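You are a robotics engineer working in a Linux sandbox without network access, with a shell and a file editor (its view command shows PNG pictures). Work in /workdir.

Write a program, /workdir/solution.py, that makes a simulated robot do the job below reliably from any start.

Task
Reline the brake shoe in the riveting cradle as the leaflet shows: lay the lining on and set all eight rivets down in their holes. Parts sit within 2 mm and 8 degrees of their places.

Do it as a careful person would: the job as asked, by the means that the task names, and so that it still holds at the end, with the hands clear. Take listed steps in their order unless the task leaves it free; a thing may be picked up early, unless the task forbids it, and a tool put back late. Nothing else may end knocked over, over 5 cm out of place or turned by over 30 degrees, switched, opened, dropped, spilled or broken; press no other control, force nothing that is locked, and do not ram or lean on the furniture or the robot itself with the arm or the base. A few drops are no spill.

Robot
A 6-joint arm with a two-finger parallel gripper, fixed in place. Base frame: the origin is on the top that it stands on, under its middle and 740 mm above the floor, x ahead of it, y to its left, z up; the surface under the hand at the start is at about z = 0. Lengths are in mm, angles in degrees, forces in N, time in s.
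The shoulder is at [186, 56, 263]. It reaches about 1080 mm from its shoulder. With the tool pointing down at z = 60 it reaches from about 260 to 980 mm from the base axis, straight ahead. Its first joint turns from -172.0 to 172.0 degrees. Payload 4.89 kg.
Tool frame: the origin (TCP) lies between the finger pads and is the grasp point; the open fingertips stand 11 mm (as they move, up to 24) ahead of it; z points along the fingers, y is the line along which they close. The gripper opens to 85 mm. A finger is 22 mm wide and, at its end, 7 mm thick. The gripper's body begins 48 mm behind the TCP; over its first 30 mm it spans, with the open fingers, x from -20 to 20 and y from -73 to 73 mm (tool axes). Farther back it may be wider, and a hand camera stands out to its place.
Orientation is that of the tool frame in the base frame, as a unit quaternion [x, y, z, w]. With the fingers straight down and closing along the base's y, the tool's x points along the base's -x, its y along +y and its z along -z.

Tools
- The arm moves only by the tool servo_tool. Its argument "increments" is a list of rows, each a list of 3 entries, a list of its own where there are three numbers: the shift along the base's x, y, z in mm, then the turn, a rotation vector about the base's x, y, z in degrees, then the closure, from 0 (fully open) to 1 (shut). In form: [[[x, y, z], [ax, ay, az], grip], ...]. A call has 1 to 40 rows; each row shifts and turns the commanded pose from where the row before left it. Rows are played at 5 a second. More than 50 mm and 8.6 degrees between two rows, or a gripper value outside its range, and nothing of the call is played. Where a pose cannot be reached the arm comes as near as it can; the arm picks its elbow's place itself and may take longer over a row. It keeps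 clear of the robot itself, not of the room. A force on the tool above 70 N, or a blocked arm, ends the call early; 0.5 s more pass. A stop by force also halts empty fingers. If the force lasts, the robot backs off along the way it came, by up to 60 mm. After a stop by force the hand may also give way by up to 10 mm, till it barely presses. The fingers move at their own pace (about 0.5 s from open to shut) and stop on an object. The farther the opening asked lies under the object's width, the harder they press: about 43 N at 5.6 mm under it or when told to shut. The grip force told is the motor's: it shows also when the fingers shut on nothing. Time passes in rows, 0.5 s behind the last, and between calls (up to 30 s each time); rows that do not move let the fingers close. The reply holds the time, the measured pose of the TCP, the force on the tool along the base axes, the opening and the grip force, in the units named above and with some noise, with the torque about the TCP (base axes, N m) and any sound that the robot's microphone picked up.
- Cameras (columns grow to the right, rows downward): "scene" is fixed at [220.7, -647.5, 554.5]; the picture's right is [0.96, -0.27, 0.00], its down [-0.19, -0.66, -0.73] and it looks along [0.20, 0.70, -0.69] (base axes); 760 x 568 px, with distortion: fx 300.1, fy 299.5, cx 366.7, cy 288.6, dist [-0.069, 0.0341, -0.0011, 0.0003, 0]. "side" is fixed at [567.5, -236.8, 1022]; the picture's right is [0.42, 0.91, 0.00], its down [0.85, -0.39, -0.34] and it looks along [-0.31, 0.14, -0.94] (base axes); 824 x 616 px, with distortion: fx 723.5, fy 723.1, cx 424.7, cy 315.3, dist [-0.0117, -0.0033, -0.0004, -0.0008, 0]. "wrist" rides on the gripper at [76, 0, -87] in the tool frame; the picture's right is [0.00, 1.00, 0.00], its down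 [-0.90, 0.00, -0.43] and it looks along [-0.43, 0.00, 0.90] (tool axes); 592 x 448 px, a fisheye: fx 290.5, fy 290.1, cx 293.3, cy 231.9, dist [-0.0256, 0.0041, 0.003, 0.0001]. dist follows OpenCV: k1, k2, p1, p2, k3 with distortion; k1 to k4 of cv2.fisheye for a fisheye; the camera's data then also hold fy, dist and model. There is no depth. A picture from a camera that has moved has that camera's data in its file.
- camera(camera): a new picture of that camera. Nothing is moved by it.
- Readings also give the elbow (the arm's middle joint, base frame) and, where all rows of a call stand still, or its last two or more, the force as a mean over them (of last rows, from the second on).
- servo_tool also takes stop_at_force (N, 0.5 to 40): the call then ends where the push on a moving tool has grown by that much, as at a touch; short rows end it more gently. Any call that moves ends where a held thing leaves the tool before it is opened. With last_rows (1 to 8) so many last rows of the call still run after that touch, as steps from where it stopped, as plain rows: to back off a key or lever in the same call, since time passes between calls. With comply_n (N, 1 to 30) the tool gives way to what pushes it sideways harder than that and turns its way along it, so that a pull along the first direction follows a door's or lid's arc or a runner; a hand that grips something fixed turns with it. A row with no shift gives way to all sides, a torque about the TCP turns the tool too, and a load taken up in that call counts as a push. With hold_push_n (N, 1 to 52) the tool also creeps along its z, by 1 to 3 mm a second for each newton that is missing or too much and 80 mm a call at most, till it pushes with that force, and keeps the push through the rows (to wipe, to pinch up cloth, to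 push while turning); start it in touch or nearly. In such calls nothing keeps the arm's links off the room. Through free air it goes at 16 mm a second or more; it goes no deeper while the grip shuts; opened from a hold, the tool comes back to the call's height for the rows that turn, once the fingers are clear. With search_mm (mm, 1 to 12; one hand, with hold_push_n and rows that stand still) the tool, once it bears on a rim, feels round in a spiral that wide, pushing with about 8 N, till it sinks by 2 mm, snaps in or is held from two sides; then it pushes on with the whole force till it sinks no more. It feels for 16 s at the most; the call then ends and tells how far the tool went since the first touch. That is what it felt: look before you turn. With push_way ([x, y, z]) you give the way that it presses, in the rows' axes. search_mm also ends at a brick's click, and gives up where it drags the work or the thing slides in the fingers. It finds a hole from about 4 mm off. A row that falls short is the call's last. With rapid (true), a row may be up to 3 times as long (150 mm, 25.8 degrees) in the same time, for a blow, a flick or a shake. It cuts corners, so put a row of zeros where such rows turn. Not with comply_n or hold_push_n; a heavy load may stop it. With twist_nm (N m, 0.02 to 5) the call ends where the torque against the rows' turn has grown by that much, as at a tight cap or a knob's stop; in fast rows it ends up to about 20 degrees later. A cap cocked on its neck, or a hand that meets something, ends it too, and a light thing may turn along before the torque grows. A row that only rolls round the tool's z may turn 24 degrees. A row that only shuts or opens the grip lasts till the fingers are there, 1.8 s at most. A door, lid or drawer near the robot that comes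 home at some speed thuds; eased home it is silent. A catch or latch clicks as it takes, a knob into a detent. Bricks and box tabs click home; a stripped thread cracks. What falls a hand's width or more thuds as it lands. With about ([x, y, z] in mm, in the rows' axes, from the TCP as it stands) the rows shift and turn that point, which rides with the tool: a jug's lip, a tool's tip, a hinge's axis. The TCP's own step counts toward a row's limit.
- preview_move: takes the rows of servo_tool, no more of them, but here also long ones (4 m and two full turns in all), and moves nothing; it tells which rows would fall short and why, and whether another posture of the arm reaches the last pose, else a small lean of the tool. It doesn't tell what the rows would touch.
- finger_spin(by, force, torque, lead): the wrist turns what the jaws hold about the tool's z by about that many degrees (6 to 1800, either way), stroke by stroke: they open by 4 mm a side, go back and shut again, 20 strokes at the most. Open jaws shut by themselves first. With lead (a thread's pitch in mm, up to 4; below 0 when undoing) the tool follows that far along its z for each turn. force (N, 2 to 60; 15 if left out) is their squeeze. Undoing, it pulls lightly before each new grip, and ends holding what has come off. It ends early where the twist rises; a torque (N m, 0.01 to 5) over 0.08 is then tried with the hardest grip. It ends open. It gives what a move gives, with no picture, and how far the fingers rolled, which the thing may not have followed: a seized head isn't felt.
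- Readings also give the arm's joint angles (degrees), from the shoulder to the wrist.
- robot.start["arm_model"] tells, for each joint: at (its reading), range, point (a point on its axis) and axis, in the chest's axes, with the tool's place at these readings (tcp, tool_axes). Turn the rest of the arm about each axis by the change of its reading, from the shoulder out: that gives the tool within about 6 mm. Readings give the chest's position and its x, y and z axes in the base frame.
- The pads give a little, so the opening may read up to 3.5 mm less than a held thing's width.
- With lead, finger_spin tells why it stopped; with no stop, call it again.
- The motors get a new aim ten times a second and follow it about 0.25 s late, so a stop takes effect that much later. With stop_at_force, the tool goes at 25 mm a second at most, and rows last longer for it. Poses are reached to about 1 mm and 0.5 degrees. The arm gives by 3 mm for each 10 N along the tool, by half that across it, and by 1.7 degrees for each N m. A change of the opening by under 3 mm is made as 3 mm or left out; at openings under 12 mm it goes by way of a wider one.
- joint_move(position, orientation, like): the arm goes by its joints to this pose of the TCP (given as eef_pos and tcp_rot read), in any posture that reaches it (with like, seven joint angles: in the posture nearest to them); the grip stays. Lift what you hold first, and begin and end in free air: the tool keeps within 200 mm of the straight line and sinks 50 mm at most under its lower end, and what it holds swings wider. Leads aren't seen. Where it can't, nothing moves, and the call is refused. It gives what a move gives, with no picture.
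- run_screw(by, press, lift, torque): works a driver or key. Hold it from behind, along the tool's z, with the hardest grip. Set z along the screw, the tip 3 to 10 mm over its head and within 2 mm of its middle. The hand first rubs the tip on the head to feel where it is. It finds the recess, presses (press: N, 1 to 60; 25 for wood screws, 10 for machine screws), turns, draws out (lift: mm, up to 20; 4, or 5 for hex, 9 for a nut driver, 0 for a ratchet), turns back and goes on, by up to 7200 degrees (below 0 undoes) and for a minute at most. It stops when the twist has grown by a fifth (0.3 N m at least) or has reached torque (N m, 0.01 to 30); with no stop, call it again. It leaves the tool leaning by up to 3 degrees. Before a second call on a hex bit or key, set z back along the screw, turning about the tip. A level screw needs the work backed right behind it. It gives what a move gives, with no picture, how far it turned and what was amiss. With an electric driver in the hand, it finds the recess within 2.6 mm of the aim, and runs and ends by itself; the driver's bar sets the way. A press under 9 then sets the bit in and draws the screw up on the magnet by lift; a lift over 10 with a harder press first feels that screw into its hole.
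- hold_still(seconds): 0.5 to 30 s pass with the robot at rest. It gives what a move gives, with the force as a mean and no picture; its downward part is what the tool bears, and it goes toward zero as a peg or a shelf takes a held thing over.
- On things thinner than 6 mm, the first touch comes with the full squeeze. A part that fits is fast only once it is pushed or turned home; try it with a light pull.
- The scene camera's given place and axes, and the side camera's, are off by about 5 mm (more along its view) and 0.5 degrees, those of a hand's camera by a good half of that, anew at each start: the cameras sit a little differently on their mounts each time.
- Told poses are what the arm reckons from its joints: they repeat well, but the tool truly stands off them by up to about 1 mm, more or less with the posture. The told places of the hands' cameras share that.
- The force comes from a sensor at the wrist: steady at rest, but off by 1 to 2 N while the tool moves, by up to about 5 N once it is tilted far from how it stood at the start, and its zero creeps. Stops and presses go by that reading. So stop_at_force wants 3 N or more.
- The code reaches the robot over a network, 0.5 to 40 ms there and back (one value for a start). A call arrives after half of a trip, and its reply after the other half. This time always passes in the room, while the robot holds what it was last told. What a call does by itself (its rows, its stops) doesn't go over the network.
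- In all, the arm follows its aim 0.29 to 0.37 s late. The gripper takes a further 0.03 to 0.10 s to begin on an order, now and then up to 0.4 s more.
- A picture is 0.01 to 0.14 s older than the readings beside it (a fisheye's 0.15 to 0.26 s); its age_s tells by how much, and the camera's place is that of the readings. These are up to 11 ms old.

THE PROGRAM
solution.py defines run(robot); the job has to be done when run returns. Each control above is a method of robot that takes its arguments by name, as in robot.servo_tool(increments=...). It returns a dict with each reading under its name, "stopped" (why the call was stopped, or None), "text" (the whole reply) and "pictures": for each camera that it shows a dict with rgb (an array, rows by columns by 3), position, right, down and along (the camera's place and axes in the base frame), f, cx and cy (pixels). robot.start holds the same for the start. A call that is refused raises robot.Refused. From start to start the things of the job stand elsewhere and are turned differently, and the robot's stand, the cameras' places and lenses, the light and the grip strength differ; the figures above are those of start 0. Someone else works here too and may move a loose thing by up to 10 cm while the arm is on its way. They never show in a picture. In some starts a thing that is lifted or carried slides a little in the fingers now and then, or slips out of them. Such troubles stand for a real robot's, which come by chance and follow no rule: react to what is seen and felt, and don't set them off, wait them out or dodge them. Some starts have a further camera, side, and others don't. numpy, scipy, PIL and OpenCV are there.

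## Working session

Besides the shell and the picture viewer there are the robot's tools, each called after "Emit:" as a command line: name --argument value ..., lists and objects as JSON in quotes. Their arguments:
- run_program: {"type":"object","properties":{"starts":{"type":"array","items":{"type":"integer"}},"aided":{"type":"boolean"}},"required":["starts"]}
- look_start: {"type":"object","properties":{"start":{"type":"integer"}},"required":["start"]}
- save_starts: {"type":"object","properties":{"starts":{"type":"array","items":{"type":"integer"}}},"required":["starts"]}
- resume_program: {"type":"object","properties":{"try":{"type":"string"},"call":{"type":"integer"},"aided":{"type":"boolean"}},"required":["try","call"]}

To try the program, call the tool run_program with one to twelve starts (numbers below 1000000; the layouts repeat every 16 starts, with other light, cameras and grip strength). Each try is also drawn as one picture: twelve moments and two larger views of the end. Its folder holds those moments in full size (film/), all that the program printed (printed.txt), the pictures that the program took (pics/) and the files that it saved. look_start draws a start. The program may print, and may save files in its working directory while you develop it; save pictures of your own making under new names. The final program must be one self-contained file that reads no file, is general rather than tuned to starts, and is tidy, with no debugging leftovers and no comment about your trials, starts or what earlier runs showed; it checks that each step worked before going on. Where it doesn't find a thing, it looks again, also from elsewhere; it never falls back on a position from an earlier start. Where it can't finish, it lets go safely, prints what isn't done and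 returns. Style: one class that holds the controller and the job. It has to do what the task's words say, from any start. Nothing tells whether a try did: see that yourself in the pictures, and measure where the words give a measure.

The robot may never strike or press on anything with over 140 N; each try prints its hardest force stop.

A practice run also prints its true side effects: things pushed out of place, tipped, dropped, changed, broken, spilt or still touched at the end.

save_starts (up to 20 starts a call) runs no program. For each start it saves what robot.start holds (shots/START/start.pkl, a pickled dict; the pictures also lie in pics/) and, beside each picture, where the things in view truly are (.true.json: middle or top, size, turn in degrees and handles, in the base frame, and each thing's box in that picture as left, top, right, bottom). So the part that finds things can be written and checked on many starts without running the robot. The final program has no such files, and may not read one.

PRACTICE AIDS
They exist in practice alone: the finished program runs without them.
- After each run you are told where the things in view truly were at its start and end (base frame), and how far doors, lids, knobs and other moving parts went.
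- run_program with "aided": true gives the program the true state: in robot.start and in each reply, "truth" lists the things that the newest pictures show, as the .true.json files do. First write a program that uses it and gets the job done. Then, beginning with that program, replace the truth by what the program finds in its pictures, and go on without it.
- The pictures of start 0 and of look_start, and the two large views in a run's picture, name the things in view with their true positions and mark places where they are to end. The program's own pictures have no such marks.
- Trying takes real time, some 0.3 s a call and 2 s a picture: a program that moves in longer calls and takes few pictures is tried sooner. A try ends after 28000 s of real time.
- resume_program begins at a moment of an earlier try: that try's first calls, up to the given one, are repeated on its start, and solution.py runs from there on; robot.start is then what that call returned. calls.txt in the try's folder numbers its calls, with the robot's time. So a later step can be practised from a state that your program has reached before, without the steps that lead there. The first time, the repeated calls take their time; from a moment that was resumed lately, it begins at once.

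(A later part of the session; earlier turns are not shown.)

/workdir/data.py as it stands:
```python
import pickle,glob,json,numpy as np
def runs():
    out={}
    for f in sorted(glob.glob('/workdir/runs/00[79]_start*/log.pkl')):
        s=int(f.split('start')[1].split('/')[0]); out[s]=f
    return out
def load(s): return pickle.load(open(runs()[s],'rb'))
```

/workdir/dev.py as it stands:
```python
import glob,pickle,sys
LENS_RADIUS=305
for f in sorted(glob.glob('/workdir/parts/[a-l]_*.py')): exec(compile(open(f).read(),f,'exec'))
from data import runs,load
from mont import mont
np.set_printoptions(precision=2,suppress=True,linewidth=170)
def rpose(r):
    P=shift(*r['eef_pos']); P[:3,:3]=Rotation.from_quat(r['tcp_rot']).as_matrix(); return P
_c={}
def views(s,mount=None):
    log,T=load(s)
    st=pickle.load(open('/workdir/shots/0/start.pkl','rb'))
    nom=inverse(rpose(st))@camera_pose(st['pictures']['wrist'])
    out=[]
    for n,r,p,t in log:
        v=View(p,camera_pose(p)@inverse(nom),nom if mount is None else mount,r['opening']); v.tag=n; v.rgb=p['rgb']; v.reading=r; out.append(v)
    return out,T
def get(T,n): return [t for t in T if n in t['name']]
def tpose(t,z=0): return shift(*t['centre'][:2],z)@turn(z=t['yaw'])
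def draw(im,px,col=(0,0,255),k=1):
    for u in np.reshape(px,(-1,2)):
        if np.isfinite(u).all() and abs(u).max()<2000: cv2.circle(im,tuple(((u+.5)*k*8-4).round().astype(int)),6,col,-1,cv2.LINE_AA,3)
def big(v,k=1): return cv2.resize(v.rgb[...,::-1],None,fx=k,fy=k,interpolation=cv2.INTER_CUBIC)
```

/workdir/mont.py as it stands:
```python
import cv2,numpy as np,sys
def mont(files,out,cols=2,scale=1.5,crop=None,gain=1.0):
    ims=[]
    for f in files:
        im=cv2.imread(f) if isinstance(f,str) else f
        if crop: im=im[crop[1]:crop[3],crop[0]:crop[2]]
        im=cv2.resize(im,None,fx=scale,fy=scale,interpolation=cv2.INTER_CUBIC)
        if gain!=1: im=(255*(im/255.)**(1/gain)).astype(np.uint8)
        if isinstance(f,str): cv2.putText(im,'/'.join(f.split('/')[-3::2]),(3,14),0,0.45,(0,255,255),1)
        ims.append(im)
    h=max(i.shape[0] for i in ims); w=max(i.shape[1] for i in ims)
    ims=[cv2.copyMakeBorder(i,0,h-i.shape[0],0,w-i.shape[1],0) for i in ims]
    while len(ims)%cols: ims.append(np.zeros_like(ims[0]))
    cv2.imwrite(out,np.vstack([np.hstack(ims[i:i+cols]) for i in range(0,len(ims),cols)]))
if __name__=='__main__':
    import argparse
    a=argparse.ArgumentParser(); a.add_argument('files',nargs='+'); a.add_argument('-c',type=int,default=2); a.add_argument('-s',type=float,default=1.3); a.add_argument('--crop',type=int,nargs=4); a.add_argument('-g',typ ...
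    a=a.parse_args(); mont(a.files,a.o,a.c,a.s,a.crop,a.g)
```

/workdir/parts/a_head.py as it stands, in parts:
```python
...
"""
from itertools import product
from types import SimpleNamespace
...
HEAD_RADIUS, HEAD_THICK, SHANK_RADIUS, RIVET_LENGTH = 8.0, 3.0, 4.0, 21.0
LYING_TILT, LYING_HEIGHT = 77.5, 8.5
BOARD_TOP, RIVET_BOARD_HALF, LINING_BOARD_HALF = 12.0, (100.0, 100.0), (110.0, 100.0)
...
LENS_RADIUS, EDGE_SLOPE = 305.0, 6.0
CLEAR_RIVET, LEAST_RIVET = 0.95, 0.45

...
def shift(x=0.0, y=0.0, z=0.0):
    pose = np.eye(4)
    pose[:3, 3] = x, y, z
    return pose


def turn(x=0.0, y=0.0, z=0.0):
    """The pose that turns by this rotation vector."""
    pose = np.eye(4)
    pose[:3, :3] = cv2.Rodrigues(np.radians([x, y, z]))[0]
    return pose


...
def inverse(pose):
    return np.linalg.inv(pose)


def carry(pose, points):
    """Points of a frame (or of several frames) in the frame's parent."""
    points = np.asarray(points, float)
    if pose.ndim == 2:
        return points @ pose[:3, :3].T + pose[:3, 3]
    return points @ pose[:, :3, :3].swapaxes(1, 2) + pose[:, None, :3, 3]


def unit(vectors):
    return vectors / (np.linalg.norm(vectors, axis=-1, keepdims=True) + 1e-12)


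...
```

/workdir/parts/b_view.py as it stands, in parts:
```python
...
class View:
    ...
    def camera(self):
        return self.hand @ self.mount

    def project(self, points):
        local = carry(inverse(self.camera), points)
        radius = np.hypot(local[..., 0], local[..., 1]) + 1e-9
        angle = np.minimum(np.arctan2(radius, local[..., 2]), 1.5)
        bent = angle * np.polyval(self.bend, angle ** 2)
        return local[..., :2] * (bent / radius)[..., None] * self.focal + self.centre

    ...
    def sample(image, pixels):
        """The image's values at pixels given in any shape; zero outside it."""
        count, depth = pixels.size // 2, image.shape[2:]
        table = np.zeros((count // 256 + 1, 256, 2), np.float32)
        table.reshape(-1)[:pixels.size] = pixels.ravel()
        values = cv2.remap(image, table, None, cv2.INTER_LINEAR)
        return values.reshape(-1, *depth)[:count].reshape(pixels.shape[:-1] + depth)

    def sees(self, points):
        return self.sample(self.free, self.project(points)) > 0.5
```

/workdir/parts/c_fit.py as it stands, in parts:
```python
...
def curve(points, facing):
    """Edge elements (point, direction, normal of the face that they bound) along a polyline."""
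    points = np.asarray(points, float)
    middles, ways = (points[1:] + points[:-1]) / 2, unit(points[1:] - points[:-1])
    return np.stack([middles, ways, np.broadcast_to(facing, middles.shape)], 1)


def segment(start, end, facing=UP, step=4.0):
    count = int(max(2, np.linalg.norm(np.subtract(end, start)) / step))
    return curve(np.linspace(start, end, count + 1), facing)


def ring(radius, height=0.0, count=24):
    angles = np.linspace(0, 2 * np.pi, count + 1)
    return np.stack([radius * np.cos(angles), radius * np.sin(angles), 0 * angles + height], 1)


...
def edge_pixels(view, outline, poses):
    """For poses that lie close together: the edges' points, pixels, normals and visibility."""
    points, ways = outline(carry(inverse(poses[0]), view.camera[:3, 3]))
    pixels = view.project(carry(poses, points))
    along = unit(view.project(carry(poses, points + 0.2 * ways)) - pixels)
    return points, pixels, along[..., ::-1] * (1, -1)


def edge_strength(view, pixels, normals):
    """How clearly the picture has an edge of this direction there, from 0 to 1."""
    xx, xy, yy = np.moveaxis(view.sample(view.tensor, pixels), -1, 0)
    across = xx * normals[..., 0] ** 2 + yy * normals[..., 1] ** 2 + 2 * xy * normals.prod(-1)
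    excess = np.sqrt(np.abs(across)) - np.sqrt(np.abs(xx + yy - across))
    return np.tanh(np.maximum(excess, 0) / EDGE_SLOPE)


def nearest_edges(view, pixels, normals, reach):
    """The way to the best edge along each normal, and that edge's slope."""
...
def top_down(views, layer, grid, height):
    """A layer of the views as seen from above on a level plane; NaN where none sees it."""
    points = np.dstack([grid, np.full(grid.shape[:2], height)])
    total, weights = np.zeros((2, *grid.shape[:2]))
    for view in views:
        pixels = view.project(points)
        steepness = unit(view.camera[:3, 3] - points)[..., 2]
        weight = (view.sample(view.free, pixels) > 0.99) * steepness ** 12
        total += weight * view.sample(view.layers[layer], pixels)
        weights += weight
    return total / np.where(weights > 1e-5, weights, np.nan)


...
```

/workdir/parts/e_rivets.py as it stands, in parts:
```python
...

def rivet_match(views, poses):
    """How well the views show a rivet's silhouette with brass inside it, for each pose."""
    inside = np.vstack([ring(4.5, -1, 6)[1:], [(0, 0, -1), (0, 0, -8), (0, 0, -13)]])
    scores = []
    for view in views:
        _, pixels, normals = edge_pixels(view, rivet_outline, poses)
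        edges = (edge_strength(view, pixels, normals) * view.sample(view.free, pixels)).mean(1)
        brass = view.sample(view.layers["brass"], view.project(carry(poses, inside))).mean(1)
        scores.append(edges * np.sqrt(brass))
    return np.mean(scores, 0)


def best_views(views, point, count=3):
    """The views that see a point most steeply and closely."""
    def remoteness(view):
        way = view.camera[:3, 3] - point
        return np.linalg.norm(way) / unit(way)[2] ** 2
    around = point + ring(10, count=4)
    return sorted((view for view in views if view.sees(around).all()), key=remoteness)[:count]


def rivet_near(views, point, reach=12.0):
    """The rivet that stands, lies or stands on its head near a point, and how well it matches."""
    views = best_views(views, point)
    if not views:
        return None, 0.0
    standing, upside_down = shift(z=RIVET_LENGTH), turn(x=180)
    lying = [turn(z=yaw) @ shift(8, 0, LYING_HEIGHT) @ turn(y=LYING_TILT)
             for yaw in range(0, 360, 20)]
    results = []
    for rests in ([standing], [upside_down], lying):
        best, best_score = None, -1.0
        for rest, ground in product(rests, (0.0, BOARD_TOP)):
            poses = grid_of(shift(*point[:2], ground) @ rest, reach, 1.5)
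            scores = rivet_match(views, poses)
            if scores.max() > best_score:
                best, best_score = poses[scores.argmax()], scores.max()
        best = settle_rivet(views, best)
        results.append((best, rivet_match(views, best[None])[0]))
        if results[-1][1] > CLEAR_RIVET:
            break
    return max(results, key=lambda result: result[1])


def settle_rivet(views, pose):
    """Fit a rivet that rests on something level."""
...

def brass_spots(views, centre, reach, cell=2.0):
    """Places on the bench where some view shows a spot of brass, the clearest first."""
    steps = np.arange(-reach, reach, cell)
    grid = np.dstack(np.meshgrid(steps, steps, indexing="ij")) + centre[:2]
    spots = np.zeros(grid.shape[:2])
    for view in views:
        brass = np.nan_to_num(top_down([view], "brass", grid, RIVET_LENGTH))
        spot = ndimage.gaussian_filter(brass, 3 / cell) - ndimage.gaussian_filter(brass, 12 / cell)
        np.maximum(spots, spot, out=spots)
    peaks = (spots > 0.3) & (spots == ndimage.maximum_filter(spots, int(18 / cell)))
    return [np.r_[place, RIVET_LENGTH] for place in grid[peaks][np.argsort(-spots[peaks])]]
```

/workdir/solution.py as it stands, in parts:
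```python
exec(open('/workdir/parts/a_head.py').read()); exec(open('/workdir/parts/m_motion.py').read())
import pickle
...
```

View /workdir/v/a.png

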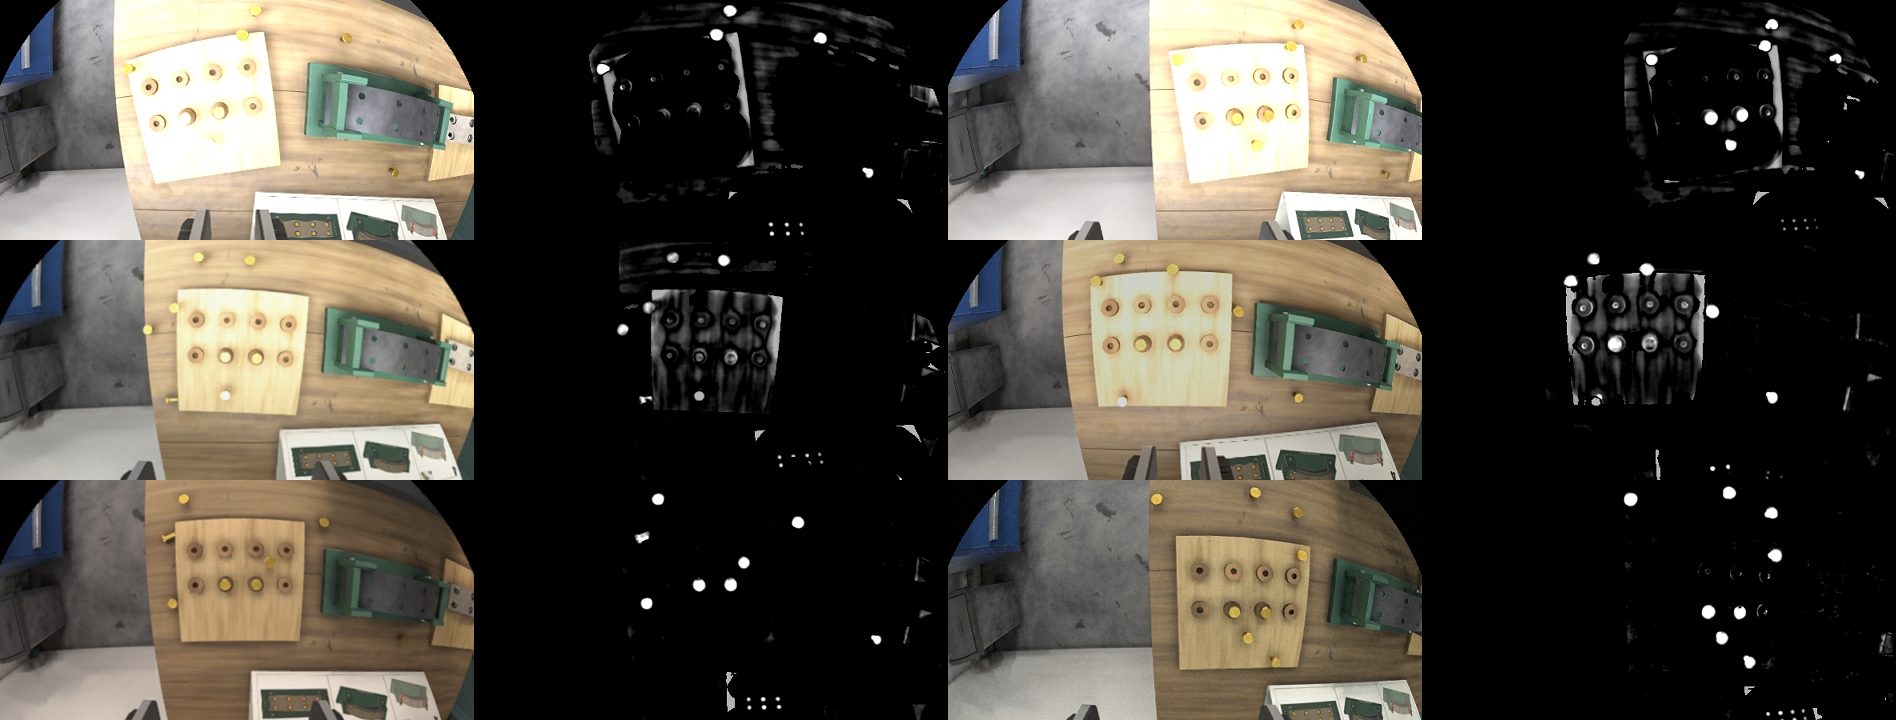

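```bash
cd /workdir && python3 - <<'EOF'
s=open('/workdir/parts/c_fit.py').read()
s=s.replace("steepness ** 12","steepness ** 6").replace("weights > 1e-5","weights > 0.01")
open('/workdir/parts/c_fit.py','w').write(s)
s=open('/workdir/parts/e_rivets.py').read()
a=s.index("def rivet_match"); b=s.index("def best_views")
s=s[:a]+'''def rivet_match(views, poses):
    """How well the views show a rivet's silhouette with brass inside it, for each pose."""
    inside = np.vstack([ring(4.5, -1, 6)[1:], [(0, 0, -1), (0, 0, -8), (0, 0, -13)]])
    edges, brass = [], []
    for view in views:
        pixels, normals = edge_pixels(view, rivet_outline, poses)
        edges.append((edge_strength(view, pixels, normals) * view.sample(view.free, pixels)).mean(1))
        brass.append(view.sample(view.layers["brass"], view.project(carry(poses, inside))).mean(1))
    return np.mean(edges, 0) * np.sqrt((np.mean(brass, 0) + np.max(brass, 0)) / 2)


'''+s[b:]
s=s.replace("def best_views(views, point, count=3)","def best_views(views, point, count=4)").replace("reach=12.0","reach=7.5")
a=s.index("def brass_spots")
s=s[:a]+'''def brass_spots(views, centre, reach, cell=2.0):
    """Places on the bench where the views show a spot of brass."""
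    steps = np.arange(-reach, reach, cell)
    grid = np.dstack(np.meshgrid(steps, steps, indexing="ij")) + centre[:2]
    spots = np.zeros(grid.shape[:2])
    for height in (LYING_HEIGHT, RIVET_LENGTH, BOARD_TOP + RIVET_LENGTH):
        brass = np.nan_to_num(top_down(views, "brass", grid, height))
        spot = ndimage.gaussian_filter(brass, 3 / cell) - ndimage.gaussian_filter(brass, 10 / cell)
        np.maximum(spots, spot, out=spots)
    peaks = (spots > 0.17) & (spots == ndimage.maximum_filter(spots, int(14 / cell)))
    return [np.r_[place, BOARD_TOP] for place in grid[peaks]]


def find_rivets(views, spots):
    """The rivets at these spots, the clearest first; no brass in a view serves two of them."""
    found = [rivet_near(views, spot) for spot in spots]
    views, rivets = [copy(view) for view in views], []
    for view in views:
        view.layers = {"brass": view.layers["brass"].copy()}
    for pose, _ in sorted(found, key=lambda result: -result[1]):
        seeing = [] if pose is None else best_views(views, pose[:3, 3])
        score = rivet_match(seeing, pose[None])[0] if seeing else 0.0
        if score > LEAST_RIVET:
            rivets.append(SimpleNamespace(pose=pose, score=score))
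            for view in views:
                pixels = edge_pixels(view, rivet_outline, pose[None])[0][0]
                hull = cv2.convexHull(pixels.round().astype(np.int32))
                cv2.fillConvexPoly(view.layers["brass"], hull, 0)
    return rivets
'''
open('/workdir/parts/e_rivets.py','w').write(s)
s=open('/workdir/parts/c_fit.py').read()
s=s.replace("the edges' points, pixels, normals and visibility","the edges' pixels and their normals there")
s=s.replace("return points, pixels, along","return pixels, along").replace("_, pixels, normals = edge_pixels","pixels, normals = edge_pixels")
open('/workdir/parts/c_fit.py','w').write(s)
s=open('/workdir/parts/a_head.py').read()
s=s.replace("from itertools","from copy import copy\nfrom itertools").replace("0.95, 0.45","0.75, 0.3")
open('/workdir/parts/a_head.py','w').write(s)
EOF
cat > t_riv.py <<'EOF'
from dev import *
import time
M=pickle.load(open('mounts2.pkl','rb'))
for s in sorted(runs()):
    V,T=views(s,M[s]); S=[v for v in V if v.tag in('survey','over')]; t0=time.time()
    C=tpose(get(T,'cradle')[0]); F=tpose(get(T,'leaflet')[0]); R=np.array([t['centre'] for t in get(T,'brass')])
    sp=[p for p in brass_spots(S,C[:3,3],480) if not(abs(carry(inverse(F),p)[0])<230 and carry(inverse(F),p)[1]>-100)]
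    tr={}; fa=[]
    for r in find_rivets(S,sp):
        P,q=r.pose,r.score
        c=carry(P,(0,0,-10.5)); d=np.linalg.norm(R-c,axis=1); i=d.argmin()
        if d[i]<3.5 and i not in tr: tr[i]=(round(float(q),2),round(float(d[i]),1))
        else: fa.append((round(float(q),2),int(d[i]),c.round().astype(int).tolist()))
    fa.sort(reverse=True)
    print(s,len(sp),len(tr),[q for q,d in sorted(tr.values())],max(d for q,d in tr.values()),fa[:2],round(time.time()-t0))
EOF
python3 t_riv.py
```

```text
16 20 8 [0.73, 0.77, 0.77, 0.78, 0.81, 0.82, 0.9, 0.91] 1.2 [(0.41, 295, [711, -337, 10]), (0.35, 43, [248, -418, 6])] 4
17 23 8 [0.39, 0.55, 0.6, 0.76, 0.78, 0.79, 0.85, 0.87] 1.6 [(0.33, 43, [268, -243, 10])] 5
18 8 8 [0.72, 0.73, 0.74, 0.75, 0.76, 0.88, 0.9, 0.92] 1.5 [] 1
19 26 8 [0.62, 0.63, 0.66, 0.7, 0.71, 0.72, 0.81, 0.86] 1.7 [(0.41, 57, [276, -214, 10]), (0.41, 52, [330, -167, 10])] 6
20 26 6 [0.54, 0.61, 0.68, 0.68, 0.7, 0.9] 1.8 [(0.5, 4, [340, -213, 18]), (0.47, 6, [414, -357, 6])] 7
21 15 7 [0.61, 0.62, 0.63, 0.69, 0.85, 0.89, 0.89] 1.1 [(0.49, 5, [240, -451, 6])] 3
22 8 8 [0.72, 0.74, 0.74, 0.74, 0.81, 0.89, 0.93, 0.94] 1.0 [] 2
23 26 8 [0.64, 0.73, 0.74, 0.74, 0.76, 0.77, 0.84, 0.91] 1.1 [(0.46, 49, [264, -208, 10]), (0.46, 35, [266, -162, 10])] 7
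24 20 8 [0.52, 0.72, 0.74, 0.74, 0.75, 0.76, 0.77, 0.8] 1.5 [] 5
25 11 8 [0.59, 0.75, 0.76, 0.78, 0.79, 0.84, 0.93, 0.93] 2.7 [] 2
26 28 8 [0.75, 0.75, 0.76, 0.85, 0.9, 0.92, 0.94, 0.95] 0.9 [(0.39, 360, [732, -415, 6]), (0.35, 303, [272, 123, 22])] 6
28 13 8 [0.74, 0.74, 0.8, 0.82, 0.83, 0.89, 0.9, 0.9] 1.3 [(0.66, 323, [740, -388, 6])] 2
29 13 8 [0.78, 0.78, 0.8, 0.81, 0.93, 0.93, 0.93, 0.96] 1.6 [(0.33, 46, [221, -327, 10]), (0.32, 30, [225, -264, 6])] 2
30 8 8 [0.69, 0.71, 0.71, 0.74, 0.75, 0.78, 0.81, 0.9] 1.8 [] 2
43 8 8 [0.79, 0.79, 0.79, 0.8, 0.83, 0.84, 0.87, 0.88] 1.9 [] 1
```

```bash
cd /workdir && cat > t_close.py <<'EOF'
from dev import *
import dev
M=pickle.load(open('mounts2.pkl','rb')); ims=[]; H=[]
for s in sorted(runs()):
    if s in (19,20,21): continue
    V,T=views(s,M[s]); S=[v for v in V if v.tag=='rivet']; R=np.array([t['centre'] for t in get(T,'brass')]); o=f'{s}'
    for a,b in zip(S[::2],S[1::2]):
        tgt=carry(b.hand,(0,0,70)); i=np.linalg.norm(R-tgt,axis=1).argmin()
        P,q=rivet_near([a,b],R[i]+(3,-2,0)); c=carry(P,(0,0,-10.5))
        P1,sup=fit([(b,rivet_outline)],P,(3,3,5,0,0,0))
        o+=f' | {q:.2f} {(c-R[i]).round(1)} free dz {P1[2,3]-P[2,3]:.1f} {sup:.2f}'
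        u=b.project(c); k=4; im=big(b,k); draw(im,edge_pixels(b,rivet_outline,P[None])[0],k=k); ims.append(cv2.getRectSubPix(im,(200,200),tuple(u*k)))
    print(o)
mont(ims,'v/a.png',9,1)
EOF
python3 t_close.py
```

```text
16 | 0.79 [ 0.3 -0.   0.5] free dz -4.9 0.78 | 0.77 [ -3.4   5.6 -11.5] free dz 2.7 0.72
17 | 0.54 [0.6 0.7 0.5] free dz -4.3 0.75 | 0.36 [ 0.9 -1.  12.5] free dz 0.7 0.65 | 0.99 [ 0.6 -0.2  0.5] free dz -2.0 0.75
18 | 0.77 [-0.  -1.   0.5] free dz 0.6 0.62 | 0.81 [-0.3 -0.4  0.5] free dz -2.4 0.61 | 0.88 [ 0.1 -0.4  0.5] free dz -0.7 0.89
22 | 0.95 [ 0.  -0.3  0.5] free dz -0.3 0.99 | 0.87 [0.6 0.4 0.5] free dz -2.3 0.84 | 0.92 [ 0.6 -0.4  0.5] free dz -6.4 0.74
23 | 0.87 [-0.1  0.3  0.5] free dz -1.1 0.93 | 0.92 [ 0.2 -0.4  0.5] free dz -5.8 0.94 | 0.96 [0.2 0.3 0.5] free dz 1.0 1.00
24 | 0.65 [-1.1  0.2  0.2] free dz -2.0 0.67 | 0.91 [-0.7  1.4  0.5] free dz -3.7 0.83 | 0.88 [-0.6  0.5  0.5] free dz -0.1 0.86
25 | 0.75 [-0.4  1.   0.2] free dz -3.3 0.62 | 0.93 [-0.3  0.2  0.5] free dz -1.7 0.88 | 0.77 [0.3 1.2 0.5] free dz -3.5 0.70
26 | 0.84 [ 0.8 -0.1  0.5] free dz -4.8 0.83 | 0.91 [0.1 0.5 0.5] free dz -4.8 0.74
28 | 0.66 [ 0.5 -1.5  0.5] free dz -2.8 0.43 | 0.88 [-0.2 -0.3  0.5] free dz 1.7 0.92 | 0.65 [  8.   -6.  -11.5] free dz 0.2 0.74
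29 | 0.82 [0.5 0.9 0.5] free dz -7.0 0.77 | 0.92 [0.3 1.5 0.5] free dz -0.4 0.80
30 | 0.73 [ -0.1  -6.1 -11.5] free dz 0.6 0.72 | 0.82 [0.6 0.4 0.5] free dz -0.8 0.85 | 0.75 [0.1 0.3 0.5] free dz -3.7 0.62
43 | 0.93 [ 0.3 -0.3  0.5] free dz -0.5 0.78 | 0.93 [-0.2 -0.7  0.5] free dz 1.0 0.87
```

View /workdir/v/a.png

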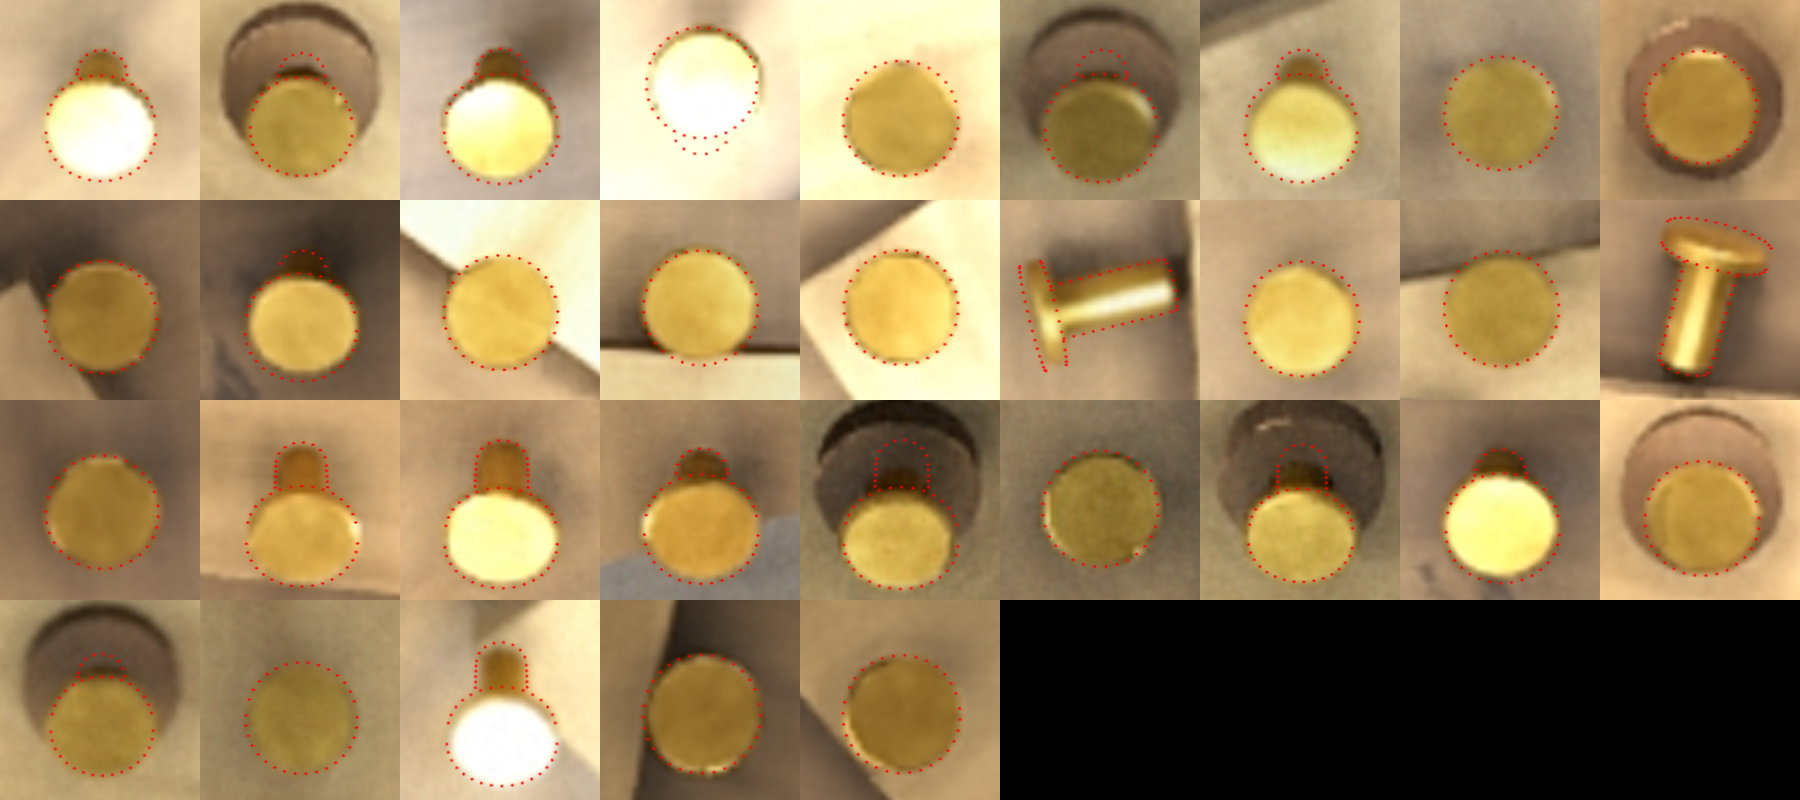

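```bash
cd /workdir && cat > t_prof.py <<'EOF'
from dev import *
import dev
M=pickle.load(open('mounts2.pkl','rb'))
def mk(th):
    r1,z1,r2,z2,rs,zs=th
    prof=[(r1,z1,1),(r2,z2,-1),(rs,zs,-1)]
    def outline(eye):
        pieces=[]
        for (radius,height,outward),cnt in zip(prof,(32,32,16)):
            el=curve(ring(radius,height,cnt),UP); ws=unit(el[:,0,:2])@eye[:2]>8
            pieces.append(el[ws!=(outward*(eye[2]+2)>0)])
        ac=rs*unit(np.cross(UP,eye)); pieces+=[segment(w-3*UP,w-20*UP,step=1.5) for w in (ac,-ac)]
        head,shank=np.concatenate(pieces[:2]),np.concatenate(pieces[2:]); sight=unit(eye-shank[:,0])
        for h in (0,-3):
            p=shank[:,0]+sight*((h-shank[:,0,2])/(sight[:,2]+1e-9))[:,None]; c=np.hypot(p[:,0],p[:,1])>8.5; shank,sight=shank[c],sight[c]
        return tuple(np.concatenate([head,shank]).swapaxes(0,1)[:2])
    return outline
items=[]
for s in sorted(runs()):
    V,T=views(s,M[s]); R=get(T,'brass')
    for t in R:
        c=np.array(t['centre']); S=[v for v in V if np.linalg.norm(v.camera[:3,3]-c)<270 and v.sees(c+ring(14)).all()]
        if not S: continue
        if t['tilt']: P,q=rivet_near(S,c)
        else: P=shift(c[0],c[1],21 if c[2]<15 else 33)
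        for v in S:
            Q=settle_rivet([v],P)
            if rivet_match([v],Q[None])[0]>.6: items.append((v,Q))
print(len(items))
th=np.array([7.6,-.3,7.8,-2.6,3.9,-20.7])
for it in range(5):
    o=mk(th); os_=[mk(th+.001*e) for e in np.eye(6)]; H=np.eye(6)*2; g=np.zeros(6); A=[]; new=[]
    for v,P in items:
        px,n=edge_pixels(v,o,P[None]); px,n=px[0],n[0]; off,st=nearest_edges(v,px,n,2)
        try: J=[((edge_pixels(v,oo,P[None])[0][0]-px)*n).sum(1)/.001 for oo in os_]
        except ValueError: new.append((v,P)); continue
        J=np.array(J+[n[:,0],n[:,1]]).T; w=np.tanh(st/6)/(1+(off/.8)**2); AA=J.T*w@J; b=J.T*w@off
        Ai=np.linalg.inv(AA[6:,6:]); H+=AA[:6,:6]-AA[:6,6:]@Ai@AA[6:,:6]; g+=b[:6]-AA[:6,6:]@Ai@b[6:]; A.append(off)
        d=Ai@b[6:]; dist=np.linalg.norm(v.camera[:3,3]-P[:3,3]); new.append((v,shift(*(v.camera[:3,:2]@d*dist/290*(1,1,0)))@P))
    items=new; th+=np.linalg.solve(H,g); print(th,np.median(abs(np.concatenate(A))).round(2))
EOF
python3 t_prof.py; python3 mont.py runs/009_start24/pics/02[6-9]_wrist.png runs/009_start25/pics/02[6-9]_wrist.png -s 9 -c 2 --crop 250 190 340 270 -o v/a.png; ls runs/009_start24/pics | tr '\n' ' '
```

```text
244
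[  7.69  -0.37   7.8   -2.37   3.76 -20.48] 0.49
[  7.7   -0.3    7.77  -2.07   3.71 -20.12] 0.41
[  7.71  -0.13   7.73  -1.66   3.68 -19.79] 0.39
[  7.71   0.05   7.71  -1.18   3.65 -19.5 ] 0.39
[  7.72   0.2    7.71  -0.71   3.62 -19.3 ] 0.4
000_scene.json 000_scene.png 000_side.json 000_side.png 000_wrist.json 000_wrist.png 004_wrist.json 004_wrist.png 008_wrist.json 008_wrist.png 011_wrist.json 011_wrist.png 014_wrist.json 014_wrist.png 018_wrist.json 018_wrist.png 021_wrist.json 021_wrist.png 025_wrist.json 025_wrist.png 028_wrist.json 028_wrist.png 032_wrist.json 032_wrist.png 035_wrist.json 035_wrist.png 038_wrist.json 038_wrist.png 042_wrist.json 042_wrist.png 045_wrist.json 045_wrist.png 049_wrist.json 049_wrist.png 
```

```bash
cd /workdir && python3 - <<'EOF'
s=open('t_prof.py').read()
a=s.index("        for v in S:\n")
s=s[:a]+'''        Q=settle_rivet(S,P)
        if len(S)>1 and rivet_match(S,Q[None])[0]>.6: items.append((S,Q))
print(len(items))
th=np.array([7.6,-.3,7.8,-2.6,3.9,-20.7])
for it in range(7):
    o=mk(th); os_=[mk(th+.001*e) for e in np.eye(6)]; H=np.eye(6)*2; g=np.zeros(6); A=[]; new=[]
    for S,P in items:
        JJ=[];O=[];W=[]
        for v in S:
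            px,n=edge_pixels(v,o,P[None]); px,n=px[0],n[0]; off,st=nearest_edges(v,px,n,2)
            try: J=[((edge_pixels(v,oo,P[None])[0][0]-px)*n).sum(1)/.001 for oo in os_]
            except ValueError: continue
            J+=list(((edge_pixels(v,o,np.array([P,shift(x=.01)@P,shift(y=.01)@P]))[0][1:]-px)*n).sum(2)/.01)
            JJ.append(np.array(J).T); O.append(off); W.append(np.tanh(st/6)/(1+(off/.8)**2))
        J,off,w=map(np.concatenate,(JJ,O,W)); AA=J.T*w@J; b=J.T*w@off
        Ai=np.linalg.inv(AA[6:,6:]); H+=AA[:6,:6]-AA[:6,6:]@Ai@AA[6:,:6]; g+=b[:6]-AA[:6,6:]@Ai@b[6:]; A.append(off)
        new.append((S,shift(*(Ai@b[6:]))@P))
    items=new; th+=np.linalg.solve(H,g); print(th,np.median(abs(np.concatenate(A))).round(2))
'''
open('t_prof.py','w').write(s)
EOF
python3 t_prof.py; python3 - <<'EOF'
from dev import *
M=pickle.load(open('mounts2.pkl','rb')); ims=[]
for s,i in ((19,1),(20,1),(21,1),(24,1),(25,1)):
    V,T=views(s,M[s]); t=[t for t in get(T,'brass') if t['tilt']][0]; v=[v for v in V if v.tag=='rivet'][i]
    ims.append(cv2.resize(cv2.getRectSubPix(big(v),(56,56),tuple(v.project(np.array(t['centre'])))),None,fx=7,fy=7,interpolation=cv2.INTER_LANCZOS4))
mont(ims,'v/a.png',5,1)
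EOF
```

```text
79
[  7.68  -0.47   7.76  -2.49   3.79 -20.42] 0.53
[  7.7   -0.55   7.72  -2.39   3.73 -20.27] 0.46
[  7.7   -0.58   7.69  -2.29   3.7  -20.19] 0.43
[  7.7   -0.59   7.66  -2.24   3.68 -20.15] 0.42
[  7.7   -0.6    7.63  -2.2    3.67 -20.14] 0.42
[  7.7   -0.6    7.61  -2.17   3.66 -20.13] 0.41
[  7.69  -0.6    7.59  -2.15   3.66 -20.13] 0.41
```

View /workdir/v/a.png

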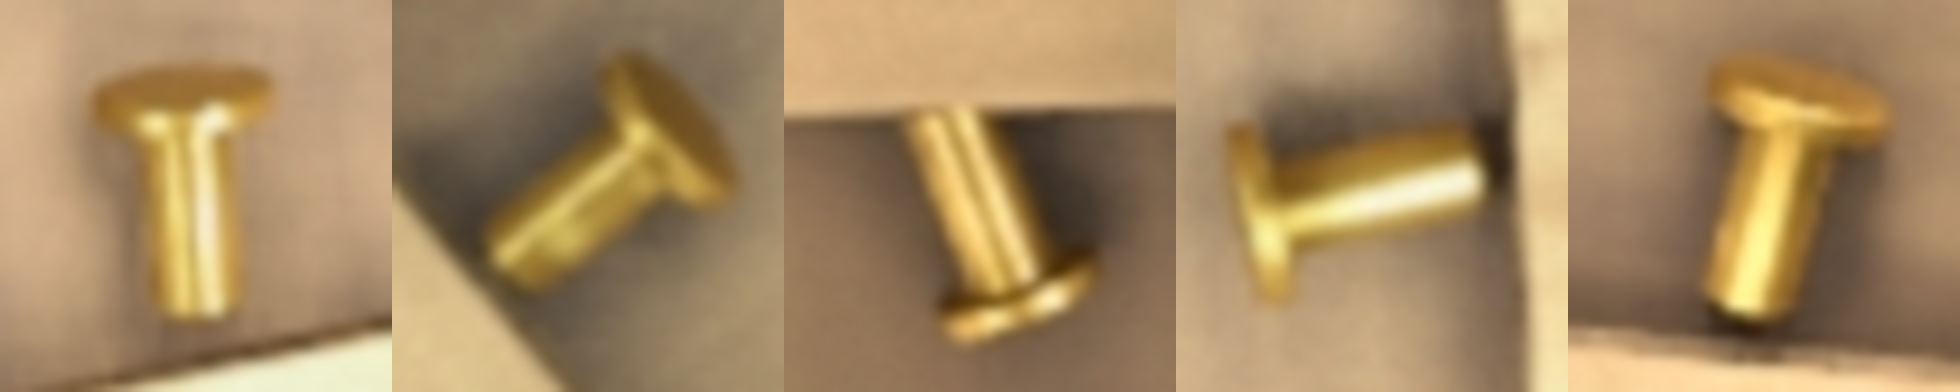

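```bash
cd /workdir && python3 - <<'EOF'
from dev import *
M=pickle.load(open('mounts2.pkl','rb')); ims=[]
for s,i in ((19,0),(25,2),(26,7)):
    V,T=views(s,M[s]); v=V[i]; F=tpose(get(T,'leaflet')[0])@shift(y=-96.5); im=big(v,1)
    for ang,col in ((20,(0,0,255)),(30,(0,255,0))):
        G=F@turn(x=-ang); L=265/np.cos(np.radians(ang))
        draw(im,v.project(carry(G,np.concatenate([segment((-210,0,0),(210,0,0),step=10),segment((-210,0,L),(210,0,L),step=10),segment((210,0,0),(210,0,L),step=10),segment((-210,0,0),(-210,0,L),step=10)])[:,0])),col)
    ims.append(im)
mont(ims,'v/a.png',3,1.1)
EOF
```

```text
(no output)
```

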